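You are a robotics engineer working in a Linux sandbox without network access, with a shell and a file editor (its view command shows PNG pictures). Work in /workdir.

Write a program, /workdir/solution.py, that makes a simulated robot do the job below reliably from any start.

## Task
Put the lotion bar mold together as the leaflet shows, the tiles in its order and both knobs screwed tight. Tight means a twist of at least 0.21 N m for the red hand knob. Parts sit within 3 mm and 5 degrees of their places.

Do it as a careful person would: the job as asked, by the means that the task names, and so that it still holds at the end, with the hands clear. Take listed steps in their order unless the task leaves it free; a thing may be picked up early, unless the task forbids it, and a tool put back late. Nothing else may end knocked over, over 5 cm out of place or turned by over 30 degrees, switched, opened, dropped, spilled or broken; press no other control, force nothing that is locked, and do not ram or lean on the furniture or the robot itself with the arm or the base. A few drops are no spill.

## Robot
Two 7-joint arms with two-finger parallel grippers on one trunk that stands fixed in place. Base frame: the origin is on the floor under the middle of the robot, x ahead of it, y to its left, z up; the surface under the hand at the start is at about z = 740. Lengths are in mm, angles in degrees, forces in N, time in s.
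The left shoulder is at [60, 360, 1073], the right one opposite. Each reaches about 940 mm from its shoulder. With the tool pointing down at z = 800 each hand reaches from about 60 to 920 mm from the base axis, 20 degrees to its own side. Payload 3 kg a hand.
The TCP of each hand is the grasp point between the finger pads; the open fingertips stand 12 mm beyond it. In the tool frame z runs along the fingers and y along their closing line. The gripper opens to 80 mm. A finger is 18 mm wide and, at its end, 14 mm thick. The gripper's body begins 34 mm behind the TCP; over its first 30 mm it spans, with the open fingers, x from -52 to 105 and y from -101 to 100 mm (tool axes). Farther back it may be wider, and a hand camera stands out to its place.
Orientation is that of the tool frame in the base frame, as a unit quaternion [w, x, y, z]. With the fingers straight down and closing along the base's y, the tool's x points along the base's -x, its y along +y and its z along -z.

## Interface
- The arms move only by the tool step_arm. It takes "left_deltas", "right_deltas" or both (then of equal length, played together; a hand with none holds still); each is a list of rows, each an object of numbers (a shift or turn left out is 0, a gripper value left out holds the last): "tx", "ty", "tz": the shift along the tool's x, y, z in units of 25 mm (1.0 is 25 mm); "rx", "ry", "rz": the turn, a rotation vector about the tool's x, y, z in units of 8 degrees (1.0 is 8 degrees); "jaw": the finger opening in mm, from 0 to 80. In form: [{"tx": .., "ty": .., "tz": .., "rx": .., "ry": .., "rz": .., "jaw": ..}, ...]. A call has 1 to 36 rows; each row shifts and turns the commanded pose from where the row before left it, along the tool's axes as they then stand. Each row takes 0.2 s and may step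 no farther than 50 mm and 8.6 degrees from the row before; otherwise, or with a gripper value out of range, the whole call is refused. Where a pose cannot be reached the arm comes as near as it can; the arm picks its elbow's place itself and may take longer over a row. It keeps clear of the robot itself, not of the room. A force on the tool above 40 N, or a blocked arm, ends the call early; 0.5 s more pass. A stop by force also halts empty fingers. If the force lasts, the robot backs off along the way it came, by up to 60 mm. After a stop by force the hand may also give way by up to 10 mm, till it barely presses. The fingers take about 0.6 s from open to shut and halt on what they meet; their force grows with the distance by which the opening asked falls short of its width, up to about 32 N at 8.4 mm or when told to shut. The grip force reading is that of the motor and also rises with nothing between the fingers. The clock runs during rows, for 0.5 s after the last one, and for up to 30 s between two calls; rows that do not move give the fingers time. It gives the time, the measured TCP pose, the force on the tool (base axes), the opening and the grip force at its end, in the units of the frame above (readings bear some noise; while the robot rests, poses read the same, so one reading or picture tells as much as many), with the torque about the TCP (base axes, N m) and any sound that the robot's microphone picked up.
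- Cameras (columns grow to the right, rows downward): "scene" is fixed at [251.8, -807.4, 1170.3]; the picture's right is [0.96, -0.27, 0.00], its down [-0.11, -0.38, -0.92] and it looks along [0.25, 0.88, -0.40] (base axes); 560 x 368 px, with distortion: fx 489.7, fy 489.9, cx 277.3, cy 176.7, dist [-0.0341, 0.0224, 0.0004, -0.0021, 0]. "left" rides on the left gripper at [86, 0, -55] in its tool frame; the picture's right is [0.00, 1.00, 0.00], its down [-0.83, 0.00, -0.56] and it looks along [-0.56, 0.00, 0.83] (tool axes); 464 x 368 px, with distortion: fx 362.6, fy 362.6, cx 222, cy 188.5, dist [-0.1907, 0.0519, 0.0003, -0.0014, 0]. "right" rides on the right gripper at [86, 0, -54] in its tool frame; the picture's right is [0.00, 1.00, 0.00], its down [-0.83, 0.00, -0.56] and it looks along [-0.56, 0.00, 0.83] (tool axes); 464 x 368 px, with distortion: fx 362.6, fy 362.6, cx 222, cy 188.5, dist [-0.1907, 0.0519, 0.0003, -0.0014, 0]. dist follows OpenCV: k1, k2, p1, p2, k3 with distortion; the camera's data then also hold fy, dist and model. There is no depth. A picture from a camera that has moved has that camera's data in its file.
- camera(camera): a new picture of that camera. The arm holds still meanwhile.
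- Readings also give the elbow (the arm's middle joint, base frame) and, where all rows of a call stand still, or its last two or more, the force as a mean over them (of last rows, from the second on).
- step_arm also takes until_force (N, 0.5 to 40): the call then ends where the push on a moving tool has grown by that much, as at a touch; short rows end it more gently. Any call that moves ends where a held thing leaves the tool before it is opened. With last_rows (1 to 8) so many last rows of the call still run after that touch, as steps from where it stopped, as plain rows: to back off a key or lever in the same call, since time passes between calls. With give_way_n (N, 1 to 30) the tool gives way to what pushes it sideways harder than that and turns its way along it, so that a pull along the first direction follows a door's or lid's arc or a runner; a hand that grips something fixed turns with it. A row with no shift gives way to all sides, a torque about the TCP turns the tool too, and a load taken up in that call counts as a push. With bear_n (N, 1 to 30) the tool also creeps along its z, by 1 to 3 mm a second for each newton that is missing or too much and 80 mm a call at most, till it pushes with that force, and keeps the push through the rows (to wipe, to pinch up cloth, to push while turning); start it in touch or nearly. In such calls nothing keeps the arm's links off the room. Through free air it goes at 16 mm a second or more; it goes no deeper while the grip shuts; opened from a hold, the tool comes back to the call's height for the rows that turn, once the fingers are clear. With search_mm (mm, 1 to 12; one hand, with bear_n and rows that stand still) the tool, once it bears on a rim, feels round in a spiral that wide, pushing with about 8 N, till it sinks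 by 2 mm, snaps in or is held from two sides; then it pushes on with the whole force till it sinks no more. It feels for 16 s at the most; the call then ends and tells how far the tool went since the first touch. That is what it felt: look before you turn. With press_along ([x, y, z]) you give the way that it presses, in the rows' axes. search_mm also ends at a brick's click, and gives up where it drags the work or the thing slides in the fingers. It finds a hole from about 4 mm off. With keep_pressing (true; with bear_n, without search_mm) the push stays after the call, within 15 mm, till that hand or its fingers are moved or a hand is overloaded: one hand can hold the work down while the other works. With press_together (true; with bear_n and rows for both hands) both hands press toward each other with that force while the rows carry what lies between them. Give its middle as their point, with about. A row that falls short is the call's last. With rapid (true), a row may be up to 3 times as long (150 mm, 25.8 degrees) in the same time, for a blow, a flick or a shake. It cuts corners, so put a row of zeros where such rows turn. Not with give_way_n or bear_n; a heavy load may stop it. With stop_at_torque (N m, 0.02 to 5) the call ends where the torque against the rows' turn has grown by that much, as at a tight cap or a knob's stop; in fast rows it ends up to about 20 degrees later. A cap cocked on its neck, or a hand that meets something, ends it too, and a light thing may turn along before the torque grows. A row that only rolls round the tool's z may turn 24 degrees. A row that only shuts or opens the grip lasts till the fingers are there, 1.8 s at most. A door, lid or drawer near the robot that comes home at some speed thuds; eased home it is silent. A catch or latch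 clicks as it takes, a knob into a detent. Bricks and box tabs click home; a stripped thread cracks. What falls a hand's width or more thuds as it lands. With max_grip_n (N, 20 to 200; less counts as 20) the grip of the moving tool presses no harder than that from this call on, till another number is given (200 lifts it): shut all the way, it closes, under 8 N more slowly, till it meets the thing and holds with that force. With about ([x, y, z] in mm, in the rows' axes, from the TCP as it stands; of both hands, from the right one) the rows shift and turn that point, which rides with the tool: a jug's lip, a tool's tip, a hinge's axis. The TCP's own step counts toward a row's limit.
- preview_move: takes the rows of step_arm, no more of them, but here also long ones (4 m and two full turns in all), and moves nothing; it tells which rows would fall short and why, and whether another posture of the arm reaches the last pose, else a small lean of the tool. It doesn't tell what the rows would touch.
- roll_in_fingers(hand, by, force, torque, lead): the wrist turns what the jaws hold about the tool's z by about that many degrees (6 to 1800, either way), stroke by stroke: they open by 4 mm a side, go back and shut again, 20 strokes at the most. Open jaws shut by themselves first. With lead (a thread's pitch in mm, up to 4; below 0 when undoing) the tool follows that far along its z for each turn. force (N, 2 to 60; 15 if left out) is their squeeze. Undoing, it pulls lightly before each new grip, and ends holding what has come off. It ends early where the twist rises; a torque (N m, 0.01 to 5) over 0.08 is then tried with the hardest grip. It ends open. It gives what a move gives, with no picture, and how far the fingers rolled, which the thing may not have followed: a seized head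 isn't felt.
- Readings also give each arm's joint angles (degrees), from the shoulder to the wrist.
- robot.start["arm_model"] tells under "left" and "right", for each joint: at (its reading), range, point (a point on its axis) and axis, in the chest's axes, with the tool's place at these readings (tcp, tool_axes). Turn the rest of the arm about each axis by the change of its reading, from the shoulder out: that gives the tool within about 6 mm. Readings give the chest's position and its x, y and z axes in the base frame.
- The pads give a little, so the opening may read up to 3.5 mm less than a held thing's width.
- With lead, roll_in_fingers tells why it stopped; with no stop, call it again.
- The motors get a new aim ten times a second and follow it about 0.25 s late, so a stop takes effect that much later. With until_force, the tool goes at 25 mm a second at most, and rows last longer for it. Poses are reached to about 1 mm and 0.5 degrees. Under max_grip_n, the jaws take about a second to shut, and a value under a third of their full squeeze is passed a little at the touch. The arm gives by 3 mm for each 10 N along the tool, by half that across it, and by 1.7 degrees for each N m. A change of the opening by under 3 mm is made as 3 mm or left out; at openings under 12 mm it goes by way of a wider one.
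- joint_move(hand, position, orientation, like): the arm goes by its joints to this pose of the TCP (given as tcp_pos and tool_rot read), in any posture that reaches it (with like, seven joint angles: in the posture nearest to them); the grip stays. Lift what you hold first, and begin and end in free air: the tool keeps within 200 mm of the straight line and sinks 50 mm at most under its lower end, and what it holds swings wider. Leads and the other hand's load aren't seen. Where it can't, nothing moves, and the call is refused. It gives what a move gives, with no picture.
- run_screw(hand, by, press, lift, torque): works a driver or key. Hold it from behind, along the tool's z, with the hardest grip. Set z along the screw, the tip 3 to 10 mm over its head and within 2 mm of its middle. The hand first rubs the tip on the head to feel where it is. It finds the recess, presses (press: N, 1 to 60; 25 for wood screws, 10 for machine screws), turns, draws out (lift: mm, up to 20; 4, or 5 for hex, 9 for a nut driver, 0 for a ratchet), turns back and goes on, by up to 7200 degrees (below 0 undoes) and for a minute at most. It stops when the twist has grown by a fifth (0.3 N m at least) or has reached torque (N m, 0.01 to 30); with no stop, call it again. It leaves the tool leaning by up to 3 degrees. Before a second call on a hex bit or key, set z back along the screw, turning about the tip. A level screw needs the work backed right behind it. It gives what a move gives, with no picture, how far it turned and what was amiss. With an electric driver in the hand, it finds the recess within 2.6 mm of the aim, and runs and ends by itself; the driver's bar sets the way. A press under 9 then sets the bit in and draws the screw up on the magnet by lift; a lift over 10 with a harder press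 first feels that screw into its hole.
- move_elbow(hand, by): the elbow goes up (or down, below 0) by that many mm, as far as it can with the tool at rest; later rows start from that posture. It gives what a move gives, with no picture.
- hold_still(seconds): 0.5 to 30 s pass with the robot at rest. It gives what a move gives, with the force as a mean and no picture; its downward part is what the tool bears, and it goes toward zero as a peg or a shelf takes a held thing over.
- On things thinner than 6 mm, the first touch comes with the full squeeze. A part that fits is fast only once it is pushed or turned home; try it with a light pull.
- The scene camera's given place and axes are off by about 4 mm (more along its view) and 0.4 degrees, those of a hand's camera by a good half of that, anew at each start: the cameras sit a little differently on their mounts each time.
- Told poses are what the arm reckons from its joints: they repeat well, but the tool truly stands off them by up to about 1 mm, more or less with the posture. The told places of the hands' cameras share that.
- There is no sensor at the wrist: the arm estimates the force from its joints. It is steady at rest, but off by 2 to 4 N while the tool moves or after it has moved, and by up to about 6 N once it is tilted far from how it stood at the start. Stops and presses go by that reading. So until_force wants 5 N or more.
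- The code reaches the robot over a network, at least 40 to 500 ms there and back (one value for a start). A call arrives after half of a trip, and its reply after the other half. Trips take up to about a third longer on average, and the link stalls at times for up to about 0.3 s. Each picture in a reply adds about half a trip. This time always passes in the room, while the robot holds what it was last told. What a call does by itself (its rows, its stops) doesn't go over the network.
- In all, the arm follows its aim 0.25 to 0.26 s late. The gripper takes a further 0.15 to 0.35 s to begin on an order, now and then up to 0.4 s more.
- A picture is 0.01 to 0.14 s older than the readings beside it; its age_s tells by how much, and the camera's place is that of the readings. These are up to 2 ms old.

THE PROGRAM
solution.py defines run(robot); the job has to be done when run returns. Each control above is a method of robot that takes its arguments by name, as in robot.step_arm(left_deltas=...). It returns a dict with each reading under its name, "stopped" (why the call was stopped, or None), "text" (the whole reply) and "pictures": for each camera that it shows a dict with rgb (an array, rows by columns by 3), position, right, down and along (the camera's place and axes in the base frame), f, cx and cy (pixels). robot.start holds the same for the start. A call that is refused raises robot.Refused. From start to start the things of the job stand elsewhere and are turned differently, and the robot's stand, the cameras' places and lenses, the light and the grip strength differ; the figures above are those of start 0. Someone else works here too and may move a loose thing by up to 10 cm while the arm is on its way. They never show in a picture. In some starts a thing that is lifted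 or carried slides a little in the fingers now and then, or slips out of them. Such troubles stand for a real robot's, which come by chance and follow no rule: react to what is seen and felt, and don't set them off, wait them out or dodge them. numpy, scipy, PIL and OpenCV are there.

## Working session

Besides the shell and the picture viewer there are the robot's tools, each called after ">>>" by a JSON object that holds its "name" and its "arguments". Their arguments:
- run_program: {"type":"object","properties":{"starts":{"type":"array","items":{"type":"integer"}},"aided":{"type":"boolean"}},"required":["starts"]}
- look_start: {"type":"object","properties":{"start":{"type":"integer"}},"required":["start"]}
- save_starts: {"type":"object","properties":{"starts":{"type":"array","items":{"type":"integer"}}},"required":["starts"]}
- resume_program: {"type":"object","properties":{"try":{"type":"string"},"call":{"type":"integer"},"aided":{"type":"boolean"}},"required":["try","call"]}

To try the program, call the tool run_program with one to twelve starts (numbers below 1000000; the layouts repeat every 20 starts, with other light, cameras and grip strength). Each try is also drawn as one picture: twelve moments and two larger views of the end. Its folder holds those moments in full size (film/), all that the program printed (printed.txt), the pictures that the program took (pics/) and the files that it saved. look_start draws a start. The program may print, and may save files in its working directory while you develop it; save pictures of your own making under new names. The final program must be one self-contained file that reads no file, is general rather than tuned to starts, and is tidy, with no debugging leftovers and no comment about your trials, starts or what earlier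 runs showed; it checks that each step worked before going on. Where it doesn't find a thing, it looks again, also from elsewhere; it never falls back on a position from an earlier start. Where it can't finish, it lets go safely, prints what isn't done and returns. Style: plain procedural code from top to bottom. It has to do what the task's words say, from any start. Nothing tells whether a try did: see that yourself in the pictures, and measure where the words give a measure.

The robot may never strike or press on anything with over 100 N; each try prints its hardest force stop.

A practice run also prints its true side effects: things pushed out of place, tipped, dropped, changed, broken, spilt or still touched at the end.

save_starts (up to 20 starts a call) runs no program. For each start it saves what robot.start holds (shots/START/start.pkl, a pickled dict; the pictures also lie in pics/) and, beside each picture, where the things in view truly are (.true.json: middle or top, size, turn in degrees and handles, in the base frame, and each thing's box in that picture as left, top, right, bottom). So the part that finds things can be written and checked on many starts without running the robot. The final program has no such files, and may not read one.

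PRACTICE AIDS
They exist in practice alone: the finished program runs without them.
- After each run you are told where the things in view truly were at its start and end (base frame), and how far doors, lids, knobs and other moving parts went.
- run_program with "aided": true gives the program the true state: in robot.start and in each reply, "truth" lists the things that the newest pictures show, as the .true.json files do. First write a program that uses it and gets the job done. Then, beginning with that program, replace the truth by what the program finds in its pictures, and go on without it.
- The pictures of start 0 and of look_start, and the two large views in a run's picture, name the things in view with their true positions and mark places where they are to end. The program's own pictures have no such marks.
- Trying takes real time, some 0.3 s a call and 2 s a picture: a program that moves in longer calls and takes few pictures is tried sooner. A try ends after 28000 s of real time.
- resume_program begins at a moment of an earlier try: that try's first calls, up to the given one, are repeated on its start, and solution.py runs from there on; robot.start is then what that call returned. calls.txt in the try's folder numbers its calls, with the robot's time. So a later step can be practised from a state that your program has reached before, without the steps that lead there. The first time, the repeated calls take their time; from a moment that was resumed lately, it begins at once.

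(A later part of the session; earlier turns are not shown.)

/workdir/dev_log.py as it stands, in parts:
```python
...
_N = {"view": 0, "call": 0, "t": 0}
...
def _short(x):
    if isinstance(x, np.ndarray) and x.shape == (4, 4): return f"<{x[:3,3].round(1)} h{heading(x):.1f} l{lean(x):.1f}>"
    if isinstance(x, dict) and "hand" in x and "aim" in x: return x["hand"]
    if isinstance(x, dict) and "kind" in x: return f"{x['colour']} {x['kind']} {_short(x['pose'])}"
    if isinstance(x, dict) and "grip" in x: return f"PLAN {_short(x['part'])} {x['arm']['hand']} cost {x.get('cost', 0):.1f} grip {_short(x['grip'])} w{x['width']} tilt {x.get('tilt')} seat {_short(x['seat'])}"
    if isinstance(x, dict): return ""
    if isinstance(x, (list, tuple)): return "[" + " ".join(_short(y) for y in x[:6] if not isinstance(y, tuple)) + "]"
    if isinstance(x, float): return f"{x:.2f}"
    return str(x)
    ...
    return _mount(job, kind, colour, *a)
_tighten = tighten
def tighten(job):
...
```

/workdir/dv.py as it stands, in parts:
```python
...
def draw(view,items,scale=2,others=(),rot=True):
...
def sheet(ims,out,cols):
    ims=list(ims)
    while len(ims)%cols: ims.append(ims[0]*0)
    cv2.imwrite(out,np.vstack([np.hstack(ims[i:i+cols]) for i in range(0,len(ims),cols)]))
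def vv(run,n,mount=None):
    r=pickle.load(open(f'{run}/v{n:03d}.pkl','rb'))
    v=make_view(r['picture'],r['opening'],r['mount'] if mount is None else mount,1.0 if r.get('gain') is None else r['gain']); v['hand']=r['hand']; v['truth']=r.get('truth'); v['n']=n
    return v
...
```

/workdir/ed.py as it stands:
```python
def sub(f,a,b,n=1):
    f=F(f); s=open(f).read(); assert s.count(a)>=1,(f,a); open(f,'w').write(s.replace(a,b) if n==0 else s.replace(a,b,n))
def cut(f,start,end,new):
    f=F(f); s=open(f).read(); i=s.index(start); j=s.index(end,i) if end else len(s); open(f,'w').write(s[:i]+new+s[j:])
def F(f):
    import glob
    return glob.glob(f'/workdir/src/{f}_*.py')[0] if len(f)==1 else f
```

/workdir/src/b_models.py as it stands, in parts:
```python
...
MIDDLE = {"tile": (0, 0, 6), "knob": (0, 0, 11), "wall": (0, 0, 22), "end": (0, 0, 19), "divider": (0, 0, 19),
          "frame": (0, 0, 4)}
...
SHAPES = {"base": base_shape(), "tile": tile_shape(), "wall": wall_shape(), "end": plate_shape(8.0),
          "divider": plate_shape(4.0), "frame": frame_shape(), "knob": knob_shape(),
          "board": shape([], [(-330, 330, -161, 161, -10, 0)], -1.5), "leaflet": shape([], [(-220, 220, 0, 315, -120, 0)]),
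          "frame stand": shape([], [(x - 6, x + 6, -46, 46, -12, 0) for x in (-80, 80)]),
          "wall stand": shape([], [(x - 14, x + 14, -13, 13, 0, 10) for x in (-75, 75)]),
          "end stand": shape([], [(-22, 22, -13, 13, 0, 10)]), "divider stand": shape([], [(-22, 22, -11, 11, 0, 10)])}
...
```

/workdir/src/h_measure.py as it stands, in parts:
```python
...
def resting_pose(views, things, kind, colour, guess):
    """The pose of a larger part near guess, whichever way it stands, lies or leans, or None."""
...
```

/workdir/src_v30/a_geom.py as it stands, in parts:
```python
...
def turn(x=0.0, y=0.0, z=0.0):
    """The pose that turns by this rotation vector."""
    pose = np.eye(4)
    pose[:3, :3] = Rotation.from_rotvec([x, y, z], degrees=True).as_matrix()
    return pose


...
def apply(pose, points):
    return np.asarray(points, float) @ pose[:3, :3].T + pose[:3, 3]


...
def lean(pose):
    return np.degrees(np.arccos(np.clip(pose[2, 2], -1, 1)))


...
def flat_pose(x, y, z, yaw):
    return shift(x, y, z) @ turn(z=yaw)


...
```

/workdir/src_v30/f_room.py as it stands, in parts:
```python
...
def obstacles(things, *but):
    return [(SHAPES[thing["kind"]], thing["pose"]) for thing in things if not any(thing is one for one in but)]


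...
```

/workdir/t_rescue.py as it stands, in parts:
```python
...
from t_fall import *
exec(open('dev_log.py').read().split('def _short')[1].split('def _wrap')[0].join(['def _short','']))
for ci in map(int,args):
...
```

```bash
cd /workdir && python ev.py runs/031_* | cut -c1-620
```

```text
== runs/031_start1008 The mold is put together and both knobs are tight.
   [66] tile purple: plan(l c3.7 t0 w54) slid(-0,1,-4)@82v25 bear(-0,0,-0)@87v26 search(-4,2,-2)@88v26 push5 slid(0,1,-10)@93v28 slid(1,-0,-3)@95v29 push1
   [131] tile pink: plan(l c3.1 t0 w54) bear(0,0,-0)@150v46 search(-2,-0,-3)@151v46 push0
   [185] wall pale: plan(l c-0.4 t0 w8) DROP(95)@195v58 LOST@195v58 survey@236v70(11) plan(l c-0.4 t0 w8) push-1
   [257] wall pale: plan(l c-0.4 t0 w8) slid(0,15,-0)@269v80 push-0
   [278] end teal: plan(l c4.1 t0 w8) DROP(124)@288v84 LOST@288v84 survey@329v96(8) INSPECT-no@333v98 plan(l c3.6 t0 w8) PICK-lost@335v99 survey@375v111(9) plan(r c5.3 t0 w8) push-2
   [407] end teal: plan(l c30.7 t38 w38.0 REGRIP) PICK-lost@416v121 survey@458v133(7) plan(l c26.4 t49 w38.0 REGRIP) PICK-lost@475v139 survey@516v151(8) plan(l c3.9 t0 w8) push0
   [565] divider pale: plan(r c1.6 t0 w4) DROP(23)@579v167 LOST@579v167 survey@622v179(6) plan(r c1.7 t0 w4) bear(-0,-0,-19)@645v185 push-1
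   [677] divider pale: plan(r c1.2 t0 w4) DROP(285)@691v195 LOST@691v195 survey@734v207(3) INSPECT-no@738v209 INSPECT-no@742v211 survey@782v223(3) NOTSIT@786v225 survey@786v225(1) plan(l c1.4 t0 w4) push-0
   [878] tighten: t t t t t t {the twist at the wrist rose to the torque asked for}@961 T t T {the twist at the wrist rose to the torque asked for}@997 T
== runs/031_start1009 Not done: still to be fitted and screwed down: divider, divider, clamp frame, knob, knob.
   [141] tile orange: plan(l c3.3 t0 w54) {SLIP4}@154 LOST@154v47 plan(l c2.8 t8 w54) bear(0,0,-3)@174v53 push0
   [270] divider pale: plan(r c1.5 t0 w4) {SLIP5}@279 LOST@279v81 survey@322v93(6) plan(r c1.5 t0 w4) push-1
   [355] divider pale: plan(r c1.3 t0 w4) DROP(27)@365v105 LOST@365v105 survey@408v117(5) plan(r c1.3 t0 w4) push-0
   [441] divider pale: plan(r c5.1 t0 w4) DROP(167)@451v129 LOST@451v129 survey@494v141(3) NOPLAN survey@548v157(3) NOPLAN survey@602v173(3) NOPLAN survey@656v189(3) NOPLAN survey@710v205(3) NOPLAN survey@764v221(3) NOPLAN survey@818v237(3) NOPLAN survey@872v253(3) NOPLAN survey@926v269(3) NOPLAN survey@980v285(3) NOPLAN survey@1034v301(3) NOPLAN survey@1088v317(3) GAVEUP@1100v321
== runs/031_start1010 Not done: still to be fitted and screwed down: end, divider, divider, divider, divider, clamp frame, knob, knob.
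   [68] tile purple: plan(l c2.6 t0 w54) {SLIP5}@80 plan(l c2.4 t0 w54) push0
   [225] end teal: plan(r c4.4 t0 w8) DROP(18)@238v69 LOST@238v69 survey@279v81(8) plan(r c4.5 t0 w8) push1
   [304] end teal: plan(r c21.5 t119 w38.0 REGRIP) PICK-lost@313v91 survey@354v103(8) plan(r c55.2 t180 w38.0 REGRIP) PICK-lost@367v107 survey@408v119(7) plan(l c26.3 t123 w38.0 REGRIP) PICK-lost@429v125 survey@468v137(8) plan(l c55.2 t178 w38.0 REGRIP) PICK-lost@485v141 survey@524v153(8) plan(l c56.9 t180 w38.0 REGRIP) PICK-lost@541v157 survey@580v169(8) plan(l c58.0 t178 w38.0 REGRIP) PICK-lost@597v173 survey@636v185(8) plan(l c57.3 t179 w38.0 REGRIP) PICK-lost@653v189 survey@692v201(8) plan(l c56.2 t179 w38.0 REGRIP) PICK-lost@709v205 survey@748v217(8) plan(l c58.6 t180 w38.0 REGRIP) PICK-lost@765v221 survey@8
== runs/031_start1011 The mold is put together and both knobs are tight.
   [194] wall pale: plan(r c0.2 t0 w8) DROP(82)@204v59 LOST@204v59 survey@245v71(10) plan(r c0.1 t0 w8) push1
   [308] divider pale: plan(r c1.4 t0 w4) bear(0,-0,-17)@323v93 search(1,-3,-19)@324v93 push-2
   [352] divider pale: plan(r c1.3 t0 w4) DROP(19)@362v103 LOST@362v103 survey@403v115(5) plan(r c1.6 t0 w4) push-0
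   [428] divider pale: plan(r c1.2 t0 w4) DROP(49)@438v125 LOST@438v125 survey@479v137(4) plan(r c1.3 t0 w4) push-1
   [504] frame dark: plan(l c2.0 t0 w12) DROP(103)@518v147 LOST@518v147 survey@559v159(3) plan(l c1.6 t0 w12) {stopped in row 8 (left hand): the force on the tool passed its limit a}@573 bear(1,-0,-1)@574v163 search(-3,0,-0)@575v163 push6
   [640] tighten: t t t t t t T t T {the twist at the wrist rose to the torque asked for}@759 T
== runs/031_start1012 The mold is put together and both knobs are tight.
   [211] end teal: plan(r c5.0 t0 w8) {SLIP5}@223 LOST@223v65 survey@266v77(9) plan(r c4.6 t0 w8) push-2
   [396] frame dark: plan(l c1.7 t0 w12) DROP(153)@410v115 LOST@410v115 survey@451v127(3) plan(l c4.1 t0 w12) PICK-lost@453v128 survey@493v140(3) NOPLAN survey@537v154(3) plan(l c5.2 t0 w12) push-1
   [558] knob red: plan(l c1.8 t0 w32) DROP(66)@576v166 LOST@576v166 INSPECT-no@581v168 survey@621v180(2) plan(l c1.8 t0 w32) push8
   [673] tighten: NOTSIT@680v197 t t t t t T T
== runs/031_start1013 The mold is put together and both knobs are tight.
   [297] divider pale: plan(r c1.3 t0 w4) slid(-0,-2,0)@309v91 push0
   [318] divider pale: plan(r c1.3 t0 w4) DROP(72)@328v95 LOST@328v95 survey@369v107(4) plan(r c1.3 t0 w4) push-1
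   [472] tighten: t t t t t t {the twist at the wrist rose to the torque asked for}@555 T {the twist at the wrist rose to the torque asked for}@567 t {the twist at the wrist rose to the torque asked for}@579 T {the twist at the wrist rose to the torque asked for}@591 T
== runs/031_start1014 Not done: still to be fitted and screwed down: clamp frame, knob, knob.
   [93] tile green: plan(l c2.2 t0 w54) PICK-lost@102v31 INSPECT-no@107v33 survey@145v45(14) plan(l c2.2 t0 w54) push-0
   [199] tile orange: plan(l c4.4 t8 w54) bear(-0,0,-0)@218v67 search(-6,-1,-3)@219v67 push0
   [289] end teal: plan(r c4.3 t0 w8) DROP(55)@303v89 LOST@303v89 survey@344v101(8) plan(r c4.3 t0 w8) push-1
   [463] frame dark: plan(l c3.3 t0 w12) DROP(307)@477v135 LOST@477v135 survey@516v147(3) NOPLAN survey@556v159(3) NOPLAN survey@596v171(3) plan(r c11.6 t8 w12) PICK-lost@605v173 survey@646v185(3) NOPLAN survey@690v199(3) NOPLAN survey@730v211(3) NOPLAN survey@770v223(3) NOPLAN survey@810v235(3) NOPLAN survey@850v247(3) NOPLAN survey@890v259(3) NOPLAN survey@930v271(3) NOPLAN survey@970v283(3) GAVEUP@970v283
== runs/031_start1015 Not done: still to be fitted and screwed down: wall, end, end, divider, divider, divider, divider, clamp frame, knob, knob.
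   start survey@39v11(15) survey@79v23(16)
   [184] tile orange: plan(l c4.6 t22 w34 REGRIP) PICK-lost@193v59 plan(l c4.8 t22 w34 REGRIP) slid(-1,-1,-7)@208v64 setdown@211 plan(l c3.5 t8 w54) push0
   [237] wall pale: plan(l c-0.4 t0 w8) DROP(46)@247v74 LOST@247v74 survey@288v86(11) plan(l c-0.4 t0 w8) push1
   [313] wall pale: plan(l c-0.3 t0 w8) DROP(88)@323v96 LOST@323v96 survey@362v108(9) plan(l c19.4 t90 w44.0 REGRIP) PICK-lost@379v112 survey@418v124(9) NOPLAN survey@466v140(9) NOPLAN survey@510v154(9) NOPLAN survey@554v168(9) NOPLAN survey@598v182(9) NOPLAN survey@642v196(9) NOPLAN survey@686v210(9) NOPLAN survey@730v224(9) NOPLAN survey@774v238(9) NOPLAN survey@818v252(9) NOPLAN survey@862v266(9) GAVEUP@866v268
```

```bash
cd /workdir && cat ov.py lr.sh; python ov.py 4 0.85 031_start1009:142 031_start1009:143 031_start1009:144 031_start1009:145 031_start1010:82 031_start1010:83 031_start1010:90 031_start1010:91 031_start1014:172 031_start1014:173 031_start1015:110 031_start1015:112
```

```text
"""ov.py cols scale start:view ... : views with the last fits drawn"""
from dv import *
cols=int(sys.argv[1]); sc=float(sys.argv[2]); ims=[]
for a in sys.argv[3:]:
    r,n=a.split(':'); n=int(n); r=sorted(glob.glob(f'runs/*_start{r}'))[-1] if '_' not in r else 'runs/'+r
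    best={}
    for ns,k,g,(p,s),o,kw in fits(r):
        if n==ns[-1] and (k not in best or s>best[k][1]): best[k]=(p,s,kw.get('form'),[(SHAPES[a],b) for a,b in o if a!='mold'])
    v=vv(r,n); im=draw(v,[],sc,rot=False)
    for k,(p,s,form,o) in best.items():
        form=SHAPES.get(k,form)
        if form is None: continue
        if p[2,3]<300: p=v['tool']@p
        pr=edge_probes(v,form,p,o,3)
        if not len(pr['points']): continue
        off,w=nearest_edges(pr,1.5)
        for q,o_,ww in zip(pr['pixels'],off,w):
            q=(q+0.5)*sc-0.5
            cv2.circle(im,(int(q[0]*16),int(q[1]*16)),12,((0,255,0) if k!='mold' else (255,255,0)) if abs(o_)<1 and ww>0.3 else ((0,0,255) if k!='mold' else (255,0,255)),-1,cv2.LINE_AA,4)
    im=cv2.rotate(im,cv2.ROTATE_180); cv2.putText(im,a+' '+' '.join(f'{k}{b[1]:.2f}' for k,b in best.items()),(100,18),0,0.55,(0,255,255),2); ims.append(im)
sheet(ims,'tmp/a.png',cols)
#!/bin/bash
# usage: lr.sh RUNDIR FROMCALL TOCALL [grep pattern] [width]
awk -F'[][ ]' -v a=$2 -v b=$3 '$2>=a && $2<=b' runs/$1/log.txt | grep -v "fit [a-z]* \[[0-9]*, " | sed -E 's/elb \[[^]]*\] (q7 [-0-9.]*|q \[[^]]*\])//; s/ +/ /g' | grep -E "${4:-.}" | cut -c1-${5:-200}
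```

View /workdir/tmp/a.png

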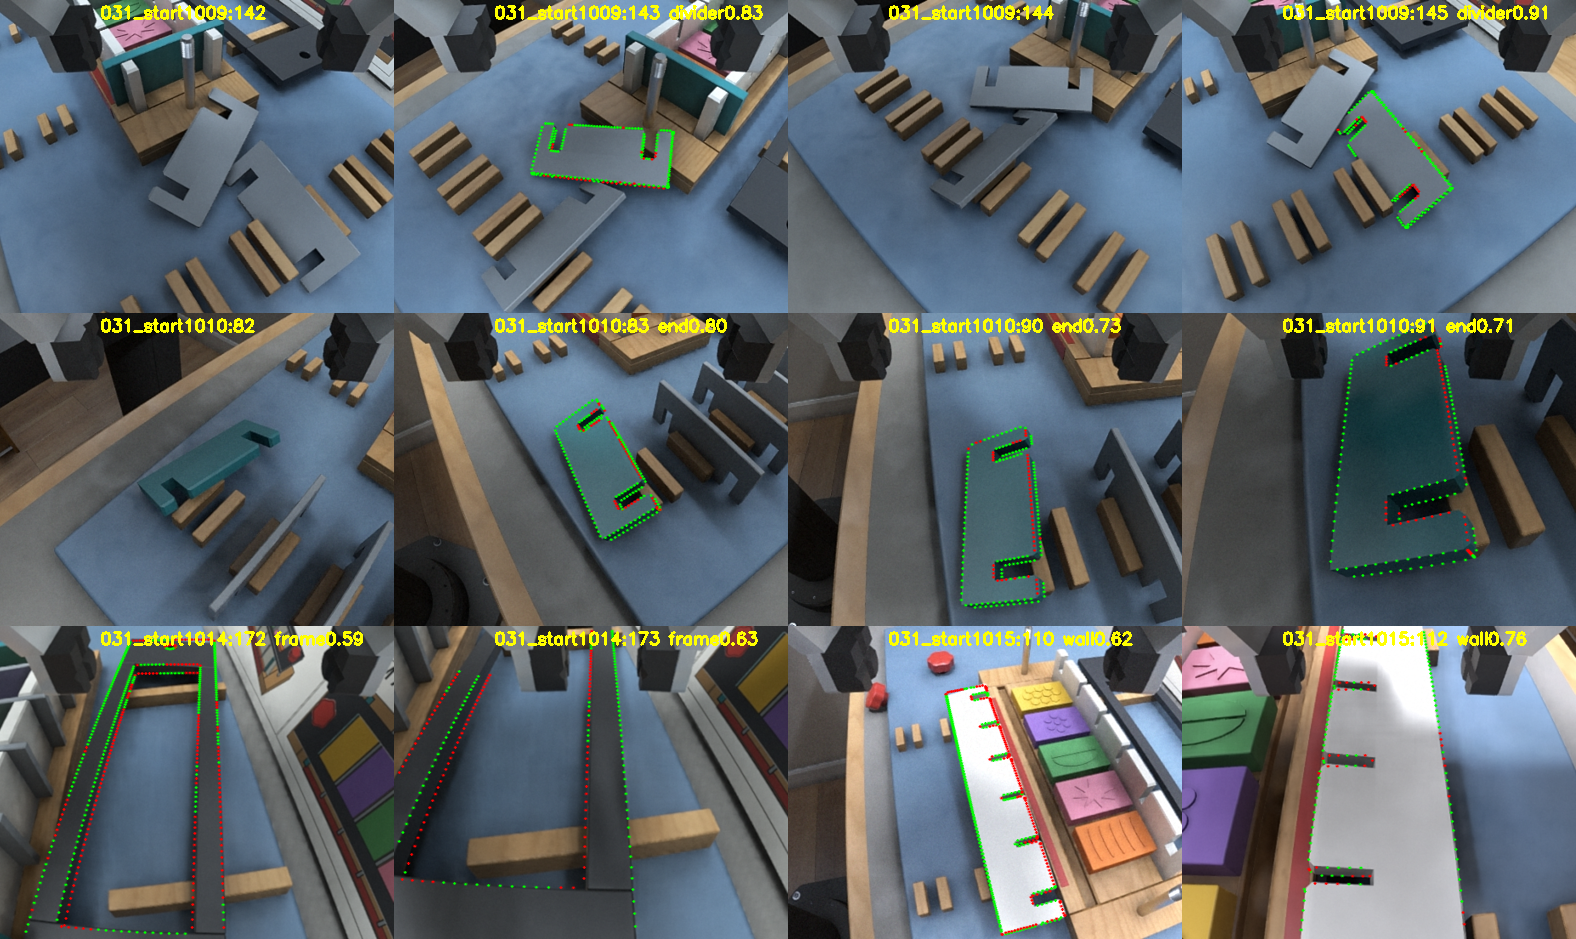

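```bash
cd /workdir && ./lr.sh 031_start1010 304 318 "move|CHOOSE|PICK|fit" 230; echo; ./lr.sh 031_start1010 358 370 "move|CHOOSE|PICK|INSPECT" 200; echo; ./lr.sh 031_start1015 366 381 "move|CHOOSE|PICK|INSPECT|fit" 230; ./lr.sh 031_start1015 418 440 "INSPECT|FALLEN_POSE" 230
```

```text
[304 484s] CHOOSE -> PLAN teal end <[ 464.1 -243.7 772.6] h82.0 l119.2> right cost 21.5 grip <[18. 0.4 19.2] h179.9 l60.8> w38.0 tilt 0.0 seat None (0.2s)
[305 488s] move r [ 450.2 -223.6 850. ] miss [-0.34 -0.23 -0.33 0.01 0.16 -0.2 ] F [-0.5 0.2 0.8] w 79.9 {} 
[306 488s] fit end [90] [ 0.75 0.44 0.11 0.06 0.13 -0.26] 0.73
[307 490s] move r [ 450. -223.7 849.8] miss [-0.07 0.18 -0.27 0.01 0.08 -0.03] F [-0.5 0.2 0.9] w 48.9 {'jaw': 49.0, 'rest': 0} 
[308 492s] move r [ 450.4 -222.8 784.5] miss [-0.28 0.4 0.26 0.28 0.02 -0.14] F [ 1.3 -0.9 0.6] w 48.9 {'pace': 15, 'rest': 2} 
[310 494s] move r [ 450.3 -222.7 762.8] miss [-0.06 -0.25 0.78 -0.3 -0.14 -0.05] F [-1.3 0.6 4.9] w 48.9 {'pace': 5, 'until_force': 10} 
[311 496s] move r [ 450.3 -222.8 763.2] miss [ 0.47 0.07 0.09 -0.15 -0.07 0.06] F [ 0.8 -2.3 3.8] w 8.1 {'jaw': 0, 'rest': 2} 
[312 498s] move r [ 450.5 -222.8 763.2] miss [ 0.04 0.34 0.25 -0.09 -0.2 0.03] F [-2.3 -0.6 5.4] w 44.0 {'jaw': 44.0, 'rest': 2} 
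[313 499s] move r [ 451. -222.8 798.3] miss [-0.23 0.22 -1.27 0.05 0.14 0.01] F [ 0.6 0.4 -0.7] w 44.0 {'pace': 12} 
[313 499s] PICK -> lost (0.3s)
[314 501s] move r [ 450.9 -222.6 960. ] miss [-0.21 -0.69 0.47 0.35 0.05 0.01] F [-1.3 0.1 0.8] w 44.0 {'rest': 0} 
[316 504s] move r [ 400. -380. 1060.] miss [-0.06 -0.23 -0.43 0.34 0. 0.46] F [1. 1.7 0.9] w 44.0 {} 
[318 507s] move l [ 380.2 244.4 1110. ] miss [-0.15 -0.24 0.31 -0.04 -0.15 0.03] F [ 0.9 1.8 -1.7] w 79.9 {} 

[358 566s] INSPECT teal end <[ 448.5 -240.5 787.8] h82.1 l179.5> -> True (3.8s)
[358 566s] CHOOSE -> PLAN teal end <[ 448.5 -240.5 787.8] h82.1 l179.5> right cost 55.2 grip <[18. 0. 25.7] h180.0 l0.5> w38.0 tilt 0.0 seat None (0.2s)
[359 572s] move r [ 450.9 -222.8 850. ] miss [ 0.09 0.63 -0.43 -0.14 0.33 -0.21] F [-1.2 -1. 1.2] w 79.9 {} 
[361 573s] move r [ 450.9 -222.4 849.8] miss [ 0.05 0.12 -0.12 -0.07 0.17 -0.18] F [-1.2 -1. 1.2] w 48.9 {'jaw': 49.0, 'rest': 0} 
[362 575s] move r [ 450.6 -223. 783.7] miss [ 0.36 -1.13 0.12 0.06 -0.05 0.22] F [-0.9 -1. 2.4] w 48.9 {'pace': 15, 'rest': 2} 
[364 577s] move r [ 450.3 -222.9 761.9] miss [ 0. 0.02 1.08 -0.1 0.02 0.26] F [-0.6 0.8 5. ] w 49.1 {'pace': 5, 'until_force': 10} 
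[365 579s] move r [ 450.3 -222.8 762.4] miss [ 0.7 -0.19 0.64 0.11 -0. -0.03] F [ 0.4 -0.7 4.2] w 7.8 {'jaw': 0, 'rest': 2} 
[366 581s] move r [ 450.7 -222.9 762.7] miss [ 0.45 -0.2 0.32 0.14 0.07 -0.02] F [-0.7 -0.7 4.9] w 43.7 {'jaw': 44.0, 'rest': 2} 
[367 582s] move r [ 450.9 -222.9 797.9] miss [-1.16 -0.54 -0.74 -0.02 -0.04 -0.01] F [-0.7 0.8 -1.1] w 44.0 {'pace': 12} 
[367 582s] PICK -> lost (0.2s)
[368 584s] move r [ 450.3 -223.2 960. ] miss [-0.88 0.43 -0.43 -0.01 -0.02 -0. ] F [-0.8 0.2 -1.5] w 44.0 {'rest': 0} 
[370 587s] move r [ 400. -380. 1060.] miss [ 0.44 -0.03 -0.03 -0.11 0.23 -0. ] F [-0.1 1. -0.3] w 44.0 {} 

[366 572s] INSPECT pale wall <[464.6 -11.1 771. ] h88.9 l87.5> -> True (5.2s)
[366 572s] CHOOSE -> PLAN pale wall <[464.6 -11.1 771. ] h88.9 l87.5> left cost 19.4 grip <[ 0. 9.8 22. ] h-0.0 l90.0> w44.0 tilt 0.0 seat None (0.5s)
[367 578s] move r [471. -68.6 960. ] miss [-0.14 0.05 -0.12 0.03 -0.05 0.26] F [2.7 0.3 0.3] w 80.0 {'rest': 0} 
[369 581s] move r [ 400. -380. 1060.] miss [-0.18 -0.23 -0.32 -0.46 0.23 -0. ] F [ 0.7 0.6 -0.3] w 80.0 {} 
[371 586s] move l [486.1 -11.5 851.8] miss [ 0. -0.04 0.52 0.1 0.12 0.09] F [-1.2 1.2 -2.5] w 80.0 {} 
[372 586s] fit wall [111] [ 0.95 0.19 2.09 0.04 -0.05 -0.08] 0.76
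[373 587s] move l [486.1 -11.5 852. ] miss [ 0.1 -0.82 0.16 -0.36 -0.34 0.04] F [-1.4 1.2 -2.5] w 54.9 {'jaw': 55.0, 'rest': 0} 
[374 589s] move l [487.3 -10.6 804. ] miss [-0.47 0.14 0.4 -0.14 -0.24 -0.35] F [-0.4 1.4 -1.3] w 54.9 {'pace': 15, 'rest': 2} 
[376 591s] move l [488.5 -10.6 781.3] miss [ 0.12 -0.28 -0.53 0.06 -0.08 0.13] F [ 0.7 0.7 -0.3] w 54.9 {'pace': 5, 'until_force': 10} 
[377 593s] move l [488.6 -10.8 781.1] miss [-1.04 -0.74 1.33 -0.2 0.37 -0.1 ] F [-3. 0.1 1.6] w 0.0 {'jaw': 0, 'rest': 2} 
[378 595s] move l [488.1 -11.2 781.7] miss [ 0.38 -0.07 0.97 0.14 -0.06 -0.05] F [0. 1.1 1.6] w 49.9 {'jaw': 50.0, 'rest': 2} 
[379 596s] move l [486.8 -11.1 817.2] miss [ 0.51 0.46 -0.79 0.07 -0.19 -0.02] F [-1.8 -0.2 -3. ] w 49.9 {'pace': 12} 
[379 596s] PICK -> lost (0.3s)
[380 598s] move l [487.1 -10.9 960. ] miss [-0.35 0.33 -0.7 -0.05 -0.01 -0.01] F [ 0. -0.2 -2.1] w 49.9 {'rest': 0} 
[418 643s] FALLEN_POSE [ ] [None leaflet <[754.2 -9. 739.6] h-90.6 l60.0> None board <[559. -8. 750.5] h90.0 l0.0> None base <[562.1 -10.2 750.5] h-90.1 l0.0> None frame stand <[674.7 -8.1 759.4] h89.9 l0.2> None wall stand <[468.
[418 643s] FALLEN_POSE [ ] [None leaflet <[754.2 -9. 739.6] h-90.6 l60.0> None board <[559. -8. 750.5] h90.0 l0.0> None base <[562.1 -10.2 750.5] h-90.1 l0.0> None frame stand <[674.7 -8.1 759.4] h89.9 l0.2> None wall stand <[468.
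[418 643s] FALLEN_POSE [ ] [None leaflet <[754.2 -9. 739.6] h-90.6 l60.0> None board <[559. -8. 750.5] h90.0 l0.0> None base <[562.1 -10.2 750.5] h-90.1 l0.0> None frame stand <[674.7 -8.1 759.4] h89.9 l0.2> None wall stand <[468.
[422 677s] FALLEN_POSE [ ] [None leaflet <[754.2 -9. 739.6] h-90.6 l60.0> None board <[559. -8. 750.5] h90.0 l0.0> None base <[562.1 -10.2 750.5] h-90.1 l0.0> None frame stand <[674.7 -8.1 759.4] h89.9 l0.2> None wall stand <[468.
[422 677s] INSPECT pale wall <[468.3 -11.8 770.9] h90.1 l110.4> -> True (4.7s)
[426 686s] FALLEN_POSE [ ] [None leaflet <[754.2 -9. 739.6] h-90.6 l60.0> None board <[559. -8. 750.5] h90.0 l0.0> None base <[562.1 -10.2 750.5] h-90.1 l0.0> None frame stand <[674.7 -8.1 759.4] h89.9 l0.2> None wall stand <[468.
[426 686s] INSPECT pale wall <[468.7 -11.6 771.6] h90.0 l110.6> -> True (4.8s)
```

```bash
cd /workdir && ./lr.sh 031_start1008 407 420 "move|CHOOSE|PICK|INSPECT" 200; ./lr.sh 031_start1008 458 478 "move|CHOOSE|PICK|INSPECT" 200 | tail -9; echo;  ./lr.sh 031_start1011 559 590 "move|CHOOSE|PICK|INSPECT|EVENT|REPLY|LINE|fit" 230 | tail -42
```

```text
[407 634s] CHOOSE -> PLAN teal end <[591.8 -76.8 752. ] h114.5 l37.8> left cost 30.7 grip <[-17.9 3.2 14.9] h-0.6 l142.2> w38.0 tilt 0.0 seat None (0.5s)
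[408 638s] move l [588.5 -97.8 850. ] miss [-0.65 -0.28 -0.67 0.03 0.25 0.05] F [ 0.8 1.5 -1.1] w 80.1 {} 
[410 640s] move l [588.2 -97.9 849.7] miss [-0.12 0.36 -0.44 -0.05 0.03 0.02] F [ 1. 1. -1.1] w 48.9 {'jaw': 49.0, 'rest': 0} 
[411 642s] move l [588.8 -97.7 783.3] miss [-0.04 0.03 0.28 -0.09 -0.24 -0.22] F [ 0.2 1.3 -1.3] w 48.9 {'pace': 15, 'rest': 2} 
[413 644s] move l [588.9 -97.6 761.5] miss [ 0.12 -0.08 0.59 0.09 0.07 0.27] F [ 1.3 2.1 -0.5] w 48.9 {'pace': 5, 'until_force': 10} 
[414 650s] move l [588.9 -97.6 761.8] miss [-5.84 -2.64 -0.01 0. 0.61 -0.85] F [-11.9 2.6 2.2] w 11.7 {'jaw': 0, 'rest': 2} NOT
[415 652s] move l [ 583.1 -100.3 761.8] miss [ 1. 0.4 0.5 -0.13 0.22 0.16] F [ 3.2 2. -1.2] w 43.4 {'jaw': 44.0, 'rest': 2} 
[416 653s] move l [ 584. -100.4 797.1] miss [ 4.7 2.14 -0.35 0.3 -0.81 0.58] F [-0.7 1.2 -1.3] w 43.7 {'pace': 12} 
[416 653s] PICK -> lost (0.3s)
[417 655s] move l [586.3 -99.3 960. ] miss [ 1.65 1.57 -0.77 0.05 -0.34 0.29] F [ 2.5 -0.6 -2.6] w 43.7 {'rest': 0} 
[419 658s] move l [ 421.3 190.8 1110. ] miss [-0.59 0.07 -1.07 0.09 0.15 -0.04] F [-0.8 -1.7 -1.3] w 43.7 {} 
[420 659s] move l [ 421. 190.8 1109.5] miss [-0.3 0.04 -0.44 0.05 0.08 -0.02] F [-0.7 -1.7 -1.3] w 79.6 {'jaw': 80.0} 
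[469 755s] move l [592.6 -92.5 850.1] miss [-0.18 0.23 -0.19 -0. -0. 0.02] F [ 0.2 0.2 -2.3] w 48.6 {'jaw': 49.0, 'rest': 0} 
[470 757s] move l [592.4 -93.1 783.4] miss [0.21 0.04 0.27 0.12 0.07 0.2 ] F [-0.1 0.4 -1.6] w 48.6 {'pace': 15, 'rest': 2} 
[472 759s] move l [592.6 -92.7 761.7] miss [ 0.09 -0.23 0.88 -0.09 0.14 0.15] F [ 1.8 -1.2 3.2] w 48.6 {'pace': 5, 'until_force': 10} 
[473 761s] move l [592.6 -92.8 762.1] miss [ 0.25 0.78 0.34 0.09 -0.15 -0.34] F [2.6 0.1 1.6] w 8.1 {'jaw': 0, 'rest': 2} 
[474 762s] move l [592.8 -92.5 762.3] miss [ 0.02 0.79 0.07 0.01 0.08 -0.27] F [3.3 1.4 1.4] w 43.7 {'jaw': 44.0, 'rest': 2} 
[475 764s] move l [592.1 -92. 797.3] miss [-0.6 -0.71 -0.86 0.04 -0.12 -0.04] F [-0.3 1.1 -2.6] w 43.9 {'pace': 12} 
[475 764s] PICK -> lost (0.3s)
[476 765s] move l [591.8 -92.4 960. ] miss [ 0.1 0.24 -0.77 -0.02 0.1 -0.02] F [-0.4 -1. -3.5] w 43.9 {'rest': 0} 
[478 768s] move l [ 403.2 282.2 1110. ] miss [ 0.42 0.35 -0.47 0.08 0.09 -0.1 ] F [ 0.2 -1.8 -1. ] w 43.9 {} 

[559 856s] CHOOSE -> PLAN dark frame <[601.1 -49. 766.6] h91.4 l1.6> left cost 1.6 grip <[ 36. -33. 13.7] h-0.0 l180.0> w12 tilt None seat <[ 0. 0. 58.] h180.0 l0.0> (0.1s)
[560 863s] move l [633.6 -12.2 850. ] miss [-0.12 0.78 0.3 -0.21 -0.01 0.02] F [-1.3 -0.5 1.5] w 79.5 {} 
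[561 863s] fit frame [160] [ 0.26 -0.21 1.44 0.01 -0.03 -0.66] 0.82
[562 865s] move l [633.5 -11.9 850.1] miss [-0.06 0.39 0.25 -0.11 -0.01 0.01] F [-1.3 -0.5 1.6] w 22.5 {'jaw': 23.0, 'rest': 0} 
[563 867s] move l [634.8 -12.4 803. ] miss [-0.19 -0.01 0.03 -0.23 -0.03 0.19] F [-0.3 0.8 -0.2] w 22.5 {'pace': 15, 'rest': 2} 
[565 869s] move l [634. -12. 781.2] miss [-0.08 -0.12 0.54 0.25 -0.03 0.18] F [ 0.2 -1.1 0.2] w 22.5 {'pace': 5, 'until_force': 10} 
[566 870s] move l [634. -12.1 781.4] miss [ 0.16 -0.16 0.27 0.12 -0.02 -0.07] F [ 0.7 -1.6 0.4] w 11.1 {'jaw': 0, 'rest': 2} 
[567 872s] move l [634.1 -12.2 806.6] miss [ 0.28 0.12 -1.17 0.14 -0.09 -0.04] F [ 1. 2.2 -2.1] w 11.1 {'pace': 8} 
[567 872s] PICK -> held (0.3s)
[568 874s] move l [548.5 -14.7 878.8] miss [ 0.2 0.68 0.31 -0.09 0.16 -0.06] F [ 2.3 -0.4 -0.5] w 11.1 {} 
[570 876s] move l [548.5 -14.7 854.8] miss [ 0.6 0.08 -0.59 0.08 0.16 -0.06] F [ 0.9 -0.9 0.8] w 11.1 {'pace': 6, 'until_force': 15} 
[571 876s] LINE_UP left <[ 0. 0. 58.] h180.0 l0.0> 12 -> <[548.4 -15.3 822.1] h90.6 l179.7> (1.0s)
[572 878s] move l [548.4 -15.3 846.1] miss [ 0.34 -0.22 -0. -0.11 0.2 0. ] F [ 1.8 0.2 -0.5] w 11.1 {'pace': 5} 
[573 880s] REPLY step_arm {'until_force': 8} stopped in row 8 (left hand): the force on the tool passed its limit at 40 N (the readings are from after the stop); the commanded pose is now the measured one | 
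[573 880s] move l [548.4 -15.3 820.1] miss [-0.16 -0.32 9. 0.05 0.52 0.08] F [ 0.9 -0.7 0.3] w 0.0 {'pace': 3, 'until_force': 8, 'rest': 0} NOT
[574 882s] EVENT bear(1,-0,-1)
[575 899s] REPLY step_arm {'bear_n': 10, 'press_along': [-0.001454373774059933, 0.007063815400557943, 0.9999739933162821], 'search_mm': 3} | the left tool went since the first touch: [-2.5, 0.7, 0.1]
[575 899s] EVENT search(-3,0,-0)
[576 901s] move l [546.6 -15.5 828.2] miss [ 0.1 0.1 0.3 0.16 -0. -0. ] F [-1.1 1.2 0.7] w 18.0 {'jaw': 18.0, 'rest': 2} 
[577 903s] move l [546.9 -15.7 863.3] miss [-0.4 -0.05 -3.55 0.08 -0. 0.49] F [1.2 2.4 1.1] w 18.0 {'pace': 12} 
[578 905s] move l [500. 7.2 976.8] miss [-0.59 0. -1.59 -0.25 0.05 0.21] F [ 0.7 -2.2 0.5] w 18.0 {} 
[579 906s] move l [499.7 7.2 976. ] miss [-0.4 0.1 -1.1 -0.2 -0.07 0.42] F [ 1.7 -1. 1.8] w 80.1 {'jaw': 80.0} 
[581 909s] move l [568.2 -21. 976.8] miss [-0.13 0.77 -0.89 -0.11 -0.03 0.27] F [ 0.2 -0.4 0.4] w 80.1 {} 
[583 914s] move l [457.2 179.3 872.1] miss [ 0.18 -0.06 0.23 -0.21 -0.09 0.03] F [1.5 0.2 0.8] w 80.1 {} 
[585 917s] move l [424.7 183.6 872.1] miss [ 0.24 0.47 -0.27 0. 0. -0. ] F [ 2.3 -1. 1.5] w 80.1 {} 
[586 917s] INSPECT red knob <[438.4 160.4 750.2] h60.8 l0.0> -> True (1.8s)
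[587 920s] move l [366.9 140.5 873. ] miss [-0.06 0.24 -0.59 0.02 -0.16 -0.05] F [ 1.1 -0.2 0.4] w 80.1 {} 
[589 923s] move l [397.2 128. 873. ] miss [ 0.19 0.27 -0.19 0.3 0.2 0.02] F [ 0.4 -0.2 1.4] w 80.1 {} 
[590 923s] INSPECT red knob <[374.1 114.8 750.2] h33.0 l0.0> -> True (1.8s)
[590 923s] CHOOSE -> PLAN red knob <[374.1 114.8 750.2] h33.0 l0.0> left cost 2.4 grip <[ 0.3 0.6 17.2] h60.0 l172.5> w32 tilt None seat <[133. 0. 66.] h120.0 l0.0> (2.0s)
```

```bash
cd /workdir && python - <<'E'
from ed import *
sub('dev_log.py','''    if isinstance(x, (list, tuple)): return "[" + " ".join(_short(y) for y in x[:6] if not isinstance(y, tuple)) + "]"''','''    if isinstance(x, list) and len(x) > 4: return ""
    if isinstance(x, (list, tuple)): return "[" + " ".join(_short(y) for y in x[:6] if not isinstance(y, tuple)) + "]"''')
sub('dev_log.py','''_tighten = tighten''','''_choose = choose
def choose(job, parts, seat):
    state = dict(job, arms=[{k: v for k, v in arm.items() if k != "robot"} for arm in job["arms"]])
    _pk.dump((_N["call"], state), open(f"state{_N['call']:04d}.pkl", "wb"))
    return _choose(job, parts, seat)
_tighten = tighten''')
E
./lr.sh 031_start1009 494 505 "INSPECT|FOUND" 200; ./lr.sh 031_start1014 516 650 "FOUND|CHOOSE|PICK|INSPECT|MEASURE" 200; ./lr.sh 031_start1014 597 606 "move|fit" 200
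cat > t_rest.py <<'E'
from dv import *
ims=[]
for a in sys.argv[1:]:
    r,n,call,kind,x,y,z,h,l=a.split(':'); run='runs/'+r; views=[vv(run,int(n)+i) for i in (0,1)]; job=state(run,int(call)); colour={'end':'teal','frame':'dark'}.get(kind,'pale')
    things=[t for t in job['things'] if not(t['kind']==kind and t['seat'] is None)]
    import dv; _b=best_fits
    def hook(*a):
        r=_b(*a); print('  ',[(apply(q,MIDDLE[kind]).round().astype(int).tolist(),round(lean(q)),round(float(s),2)) for q,s in r[:5]]); return r
    dv.best_fits=hook
    p=resting_pose(views,things,kind,colour,flat_pose(float(x),float(y),float(z),float(h))@turn(x=float(l)))
    for v in views: ims.append(draw(v,[(SHAPES[kind],p)],1.6,obstacles(things)))
sheet(ims,'tmp/a.png',2)
E
python t_rest.py 031_start1015:109:313:wall:464.6:-11.1:771:88.9:87.5 031_start1015:125:313:wall:464.6:-11.1:771:88.9:87.5
```

```text
[494 869s] FOUND dark frame [629 18 764]; red knob [361 270 748]; red knob [432 220 750]
[502 904s] INSPECT pale divider <[ 499.9 -141.6 771.7] h32.2 l104.9> -> True (3.3s)
[516 842s] MEASURE_MOLD -> True (1.6s)
[516 842s] FOUND dark frame [673 114 764]; red knob [420 329 748]; red knob [481 269 750]
[516 842s] CHOOSE -> None (0.4s)
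[556 899s] MEASURE_MOLD -> True (2.2s)
[556 899s] FOUND dark frame [677 112 754]; red knob [419 329 749]; red knob [480 269 747]
[556 899s] CHOOSE -> None (0.3s)
[596 959s] MEASURE_MOLD -> True (2.1s)
[596 959s] FOUND dark frame [671 115 767]; red knob [419 329 750]; red knob [480 268 750]
[596 959s] CHOOSE -> PLAN dark frame <[671.4 115.2 766.9] h81.2 l0.3> right cost 11.6 grip <[-37.9 -33. 16.4] h180.0 l172.5> w12 tilt None seat <[ 0. 0. 58.] h180.0 l0.0> (0.3s)
[605 978s] PICK -> lost (0.3s)
[646 1037s] MEASURE_MOLD -> True (2.2s)
[646 1037s] FOUND dark frame [677 113 764]; red knob [481 268 749]; red knob [419 329 748]
[650 1048s] INSPECT dark frame <[678.3 113.7 763.1] h83.2 l0.0> -> True (0.5s)
[650 1048s] CHOOSE -> None (0.2s)
[597 967s] move r [698.2 72.7 853.5] miss [-0.09 0.11 0.35 -0.5 0.14 -0.09] F [-1.8 1.4 -0.9] w 80.1 {} 
[598 967s] fit frame [172] [-0.18 0.06 1.17 0.01 -0.02 -0.25] 0.59
[599 969s] move r [698.1 72.7 853.7] miss [ 0.36 -0.35 0.07 0.14 -0.21 0.01] F [-1.6 1.9 -1.2] w 23.4 {'jaw': 23.0, 'rest': 0} 
[600 971s] move r [697.9 72.4 806.6] miss [-0.11 -0.21 -0.01 -0.21 -0.03 -0.26] F [-0.3 3.4 -1.7] w 23.4 {'pace': 15, 'rest': 2} 
[602 973s] move r [698.3 72.3 785.6] miss [ 0.48 -0.48 -0.39 -0.02 -0.09 0.11] F [-1.9 2.9 -1.6] w 23.4 {'pace': 5, 'until_force': 10} 
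[603 975s] move r [698.5 72. 785.4] miss [ 0.14 -0.24 -0.2 -0.01 -0.05 0.06] F [-1.9 2.8 -1.7] w 0.0 {'jaw': 0, 'rest': 2} 
[604 976s] move r [698.6 71.9 785.3] miss [ 0.07 -0.12 -0.1 -0. -0.02 0.03] F [-2. 2.8 -1.8] w 18.0 {'jaw': 18.0, 'rest': 2} 
[605 978s] move r [697.9 67.5 820. ] miss [-0.24 0.45 -0.28 -0. -0.01 0.01] F [-2.3 3.2 -2.3] w 18.0 {'pace': 12} 
[606 979s] move r [697.8 67.8 960. ] miss [ 0.28 -0.08 0.94 -0.25 -0.07 0. ] F [-1.1 3. -2.6] w 18.0 {'rest': 0} 
   [([488, -11, 771], 81, 0.79)]
   [([488, -11, 771], 81, 0.42), ([487, -11, 768], 87, 0.4), ([487, -16, 770], 100, 0.36), ([487, -11, 768], 98, 0.35), ([491, -11, 773], 54, 0.25)]
   [([488, -11, 771], 81, 0.8), ([487, -12, 769], 99, 0.55), ([489, -11, 771], 83, 0.41), ([487, -11, 771], 87, 0.4), ([487, -16, 765], 98, 0.37)]
   [([491, -12, 768], 94, 0.49)]
   [([489, -12, 763], 111, 0.84), ([489, -12, 763], 110, 0.83), ([489, -12, 764], 66, 0.49), ([490, -12, 766], 78, 0.47), ([491, -12, 762], 128, 0.34)]
   [([489, -12, 763], 110, 0.84), ([489, -12, 763], 110, 0.84), ([489, -12, 763], 110, 0.84), ([489, -12, 764], 70, 0.55), ([489, -12, 763], 70, 0.53)]
```

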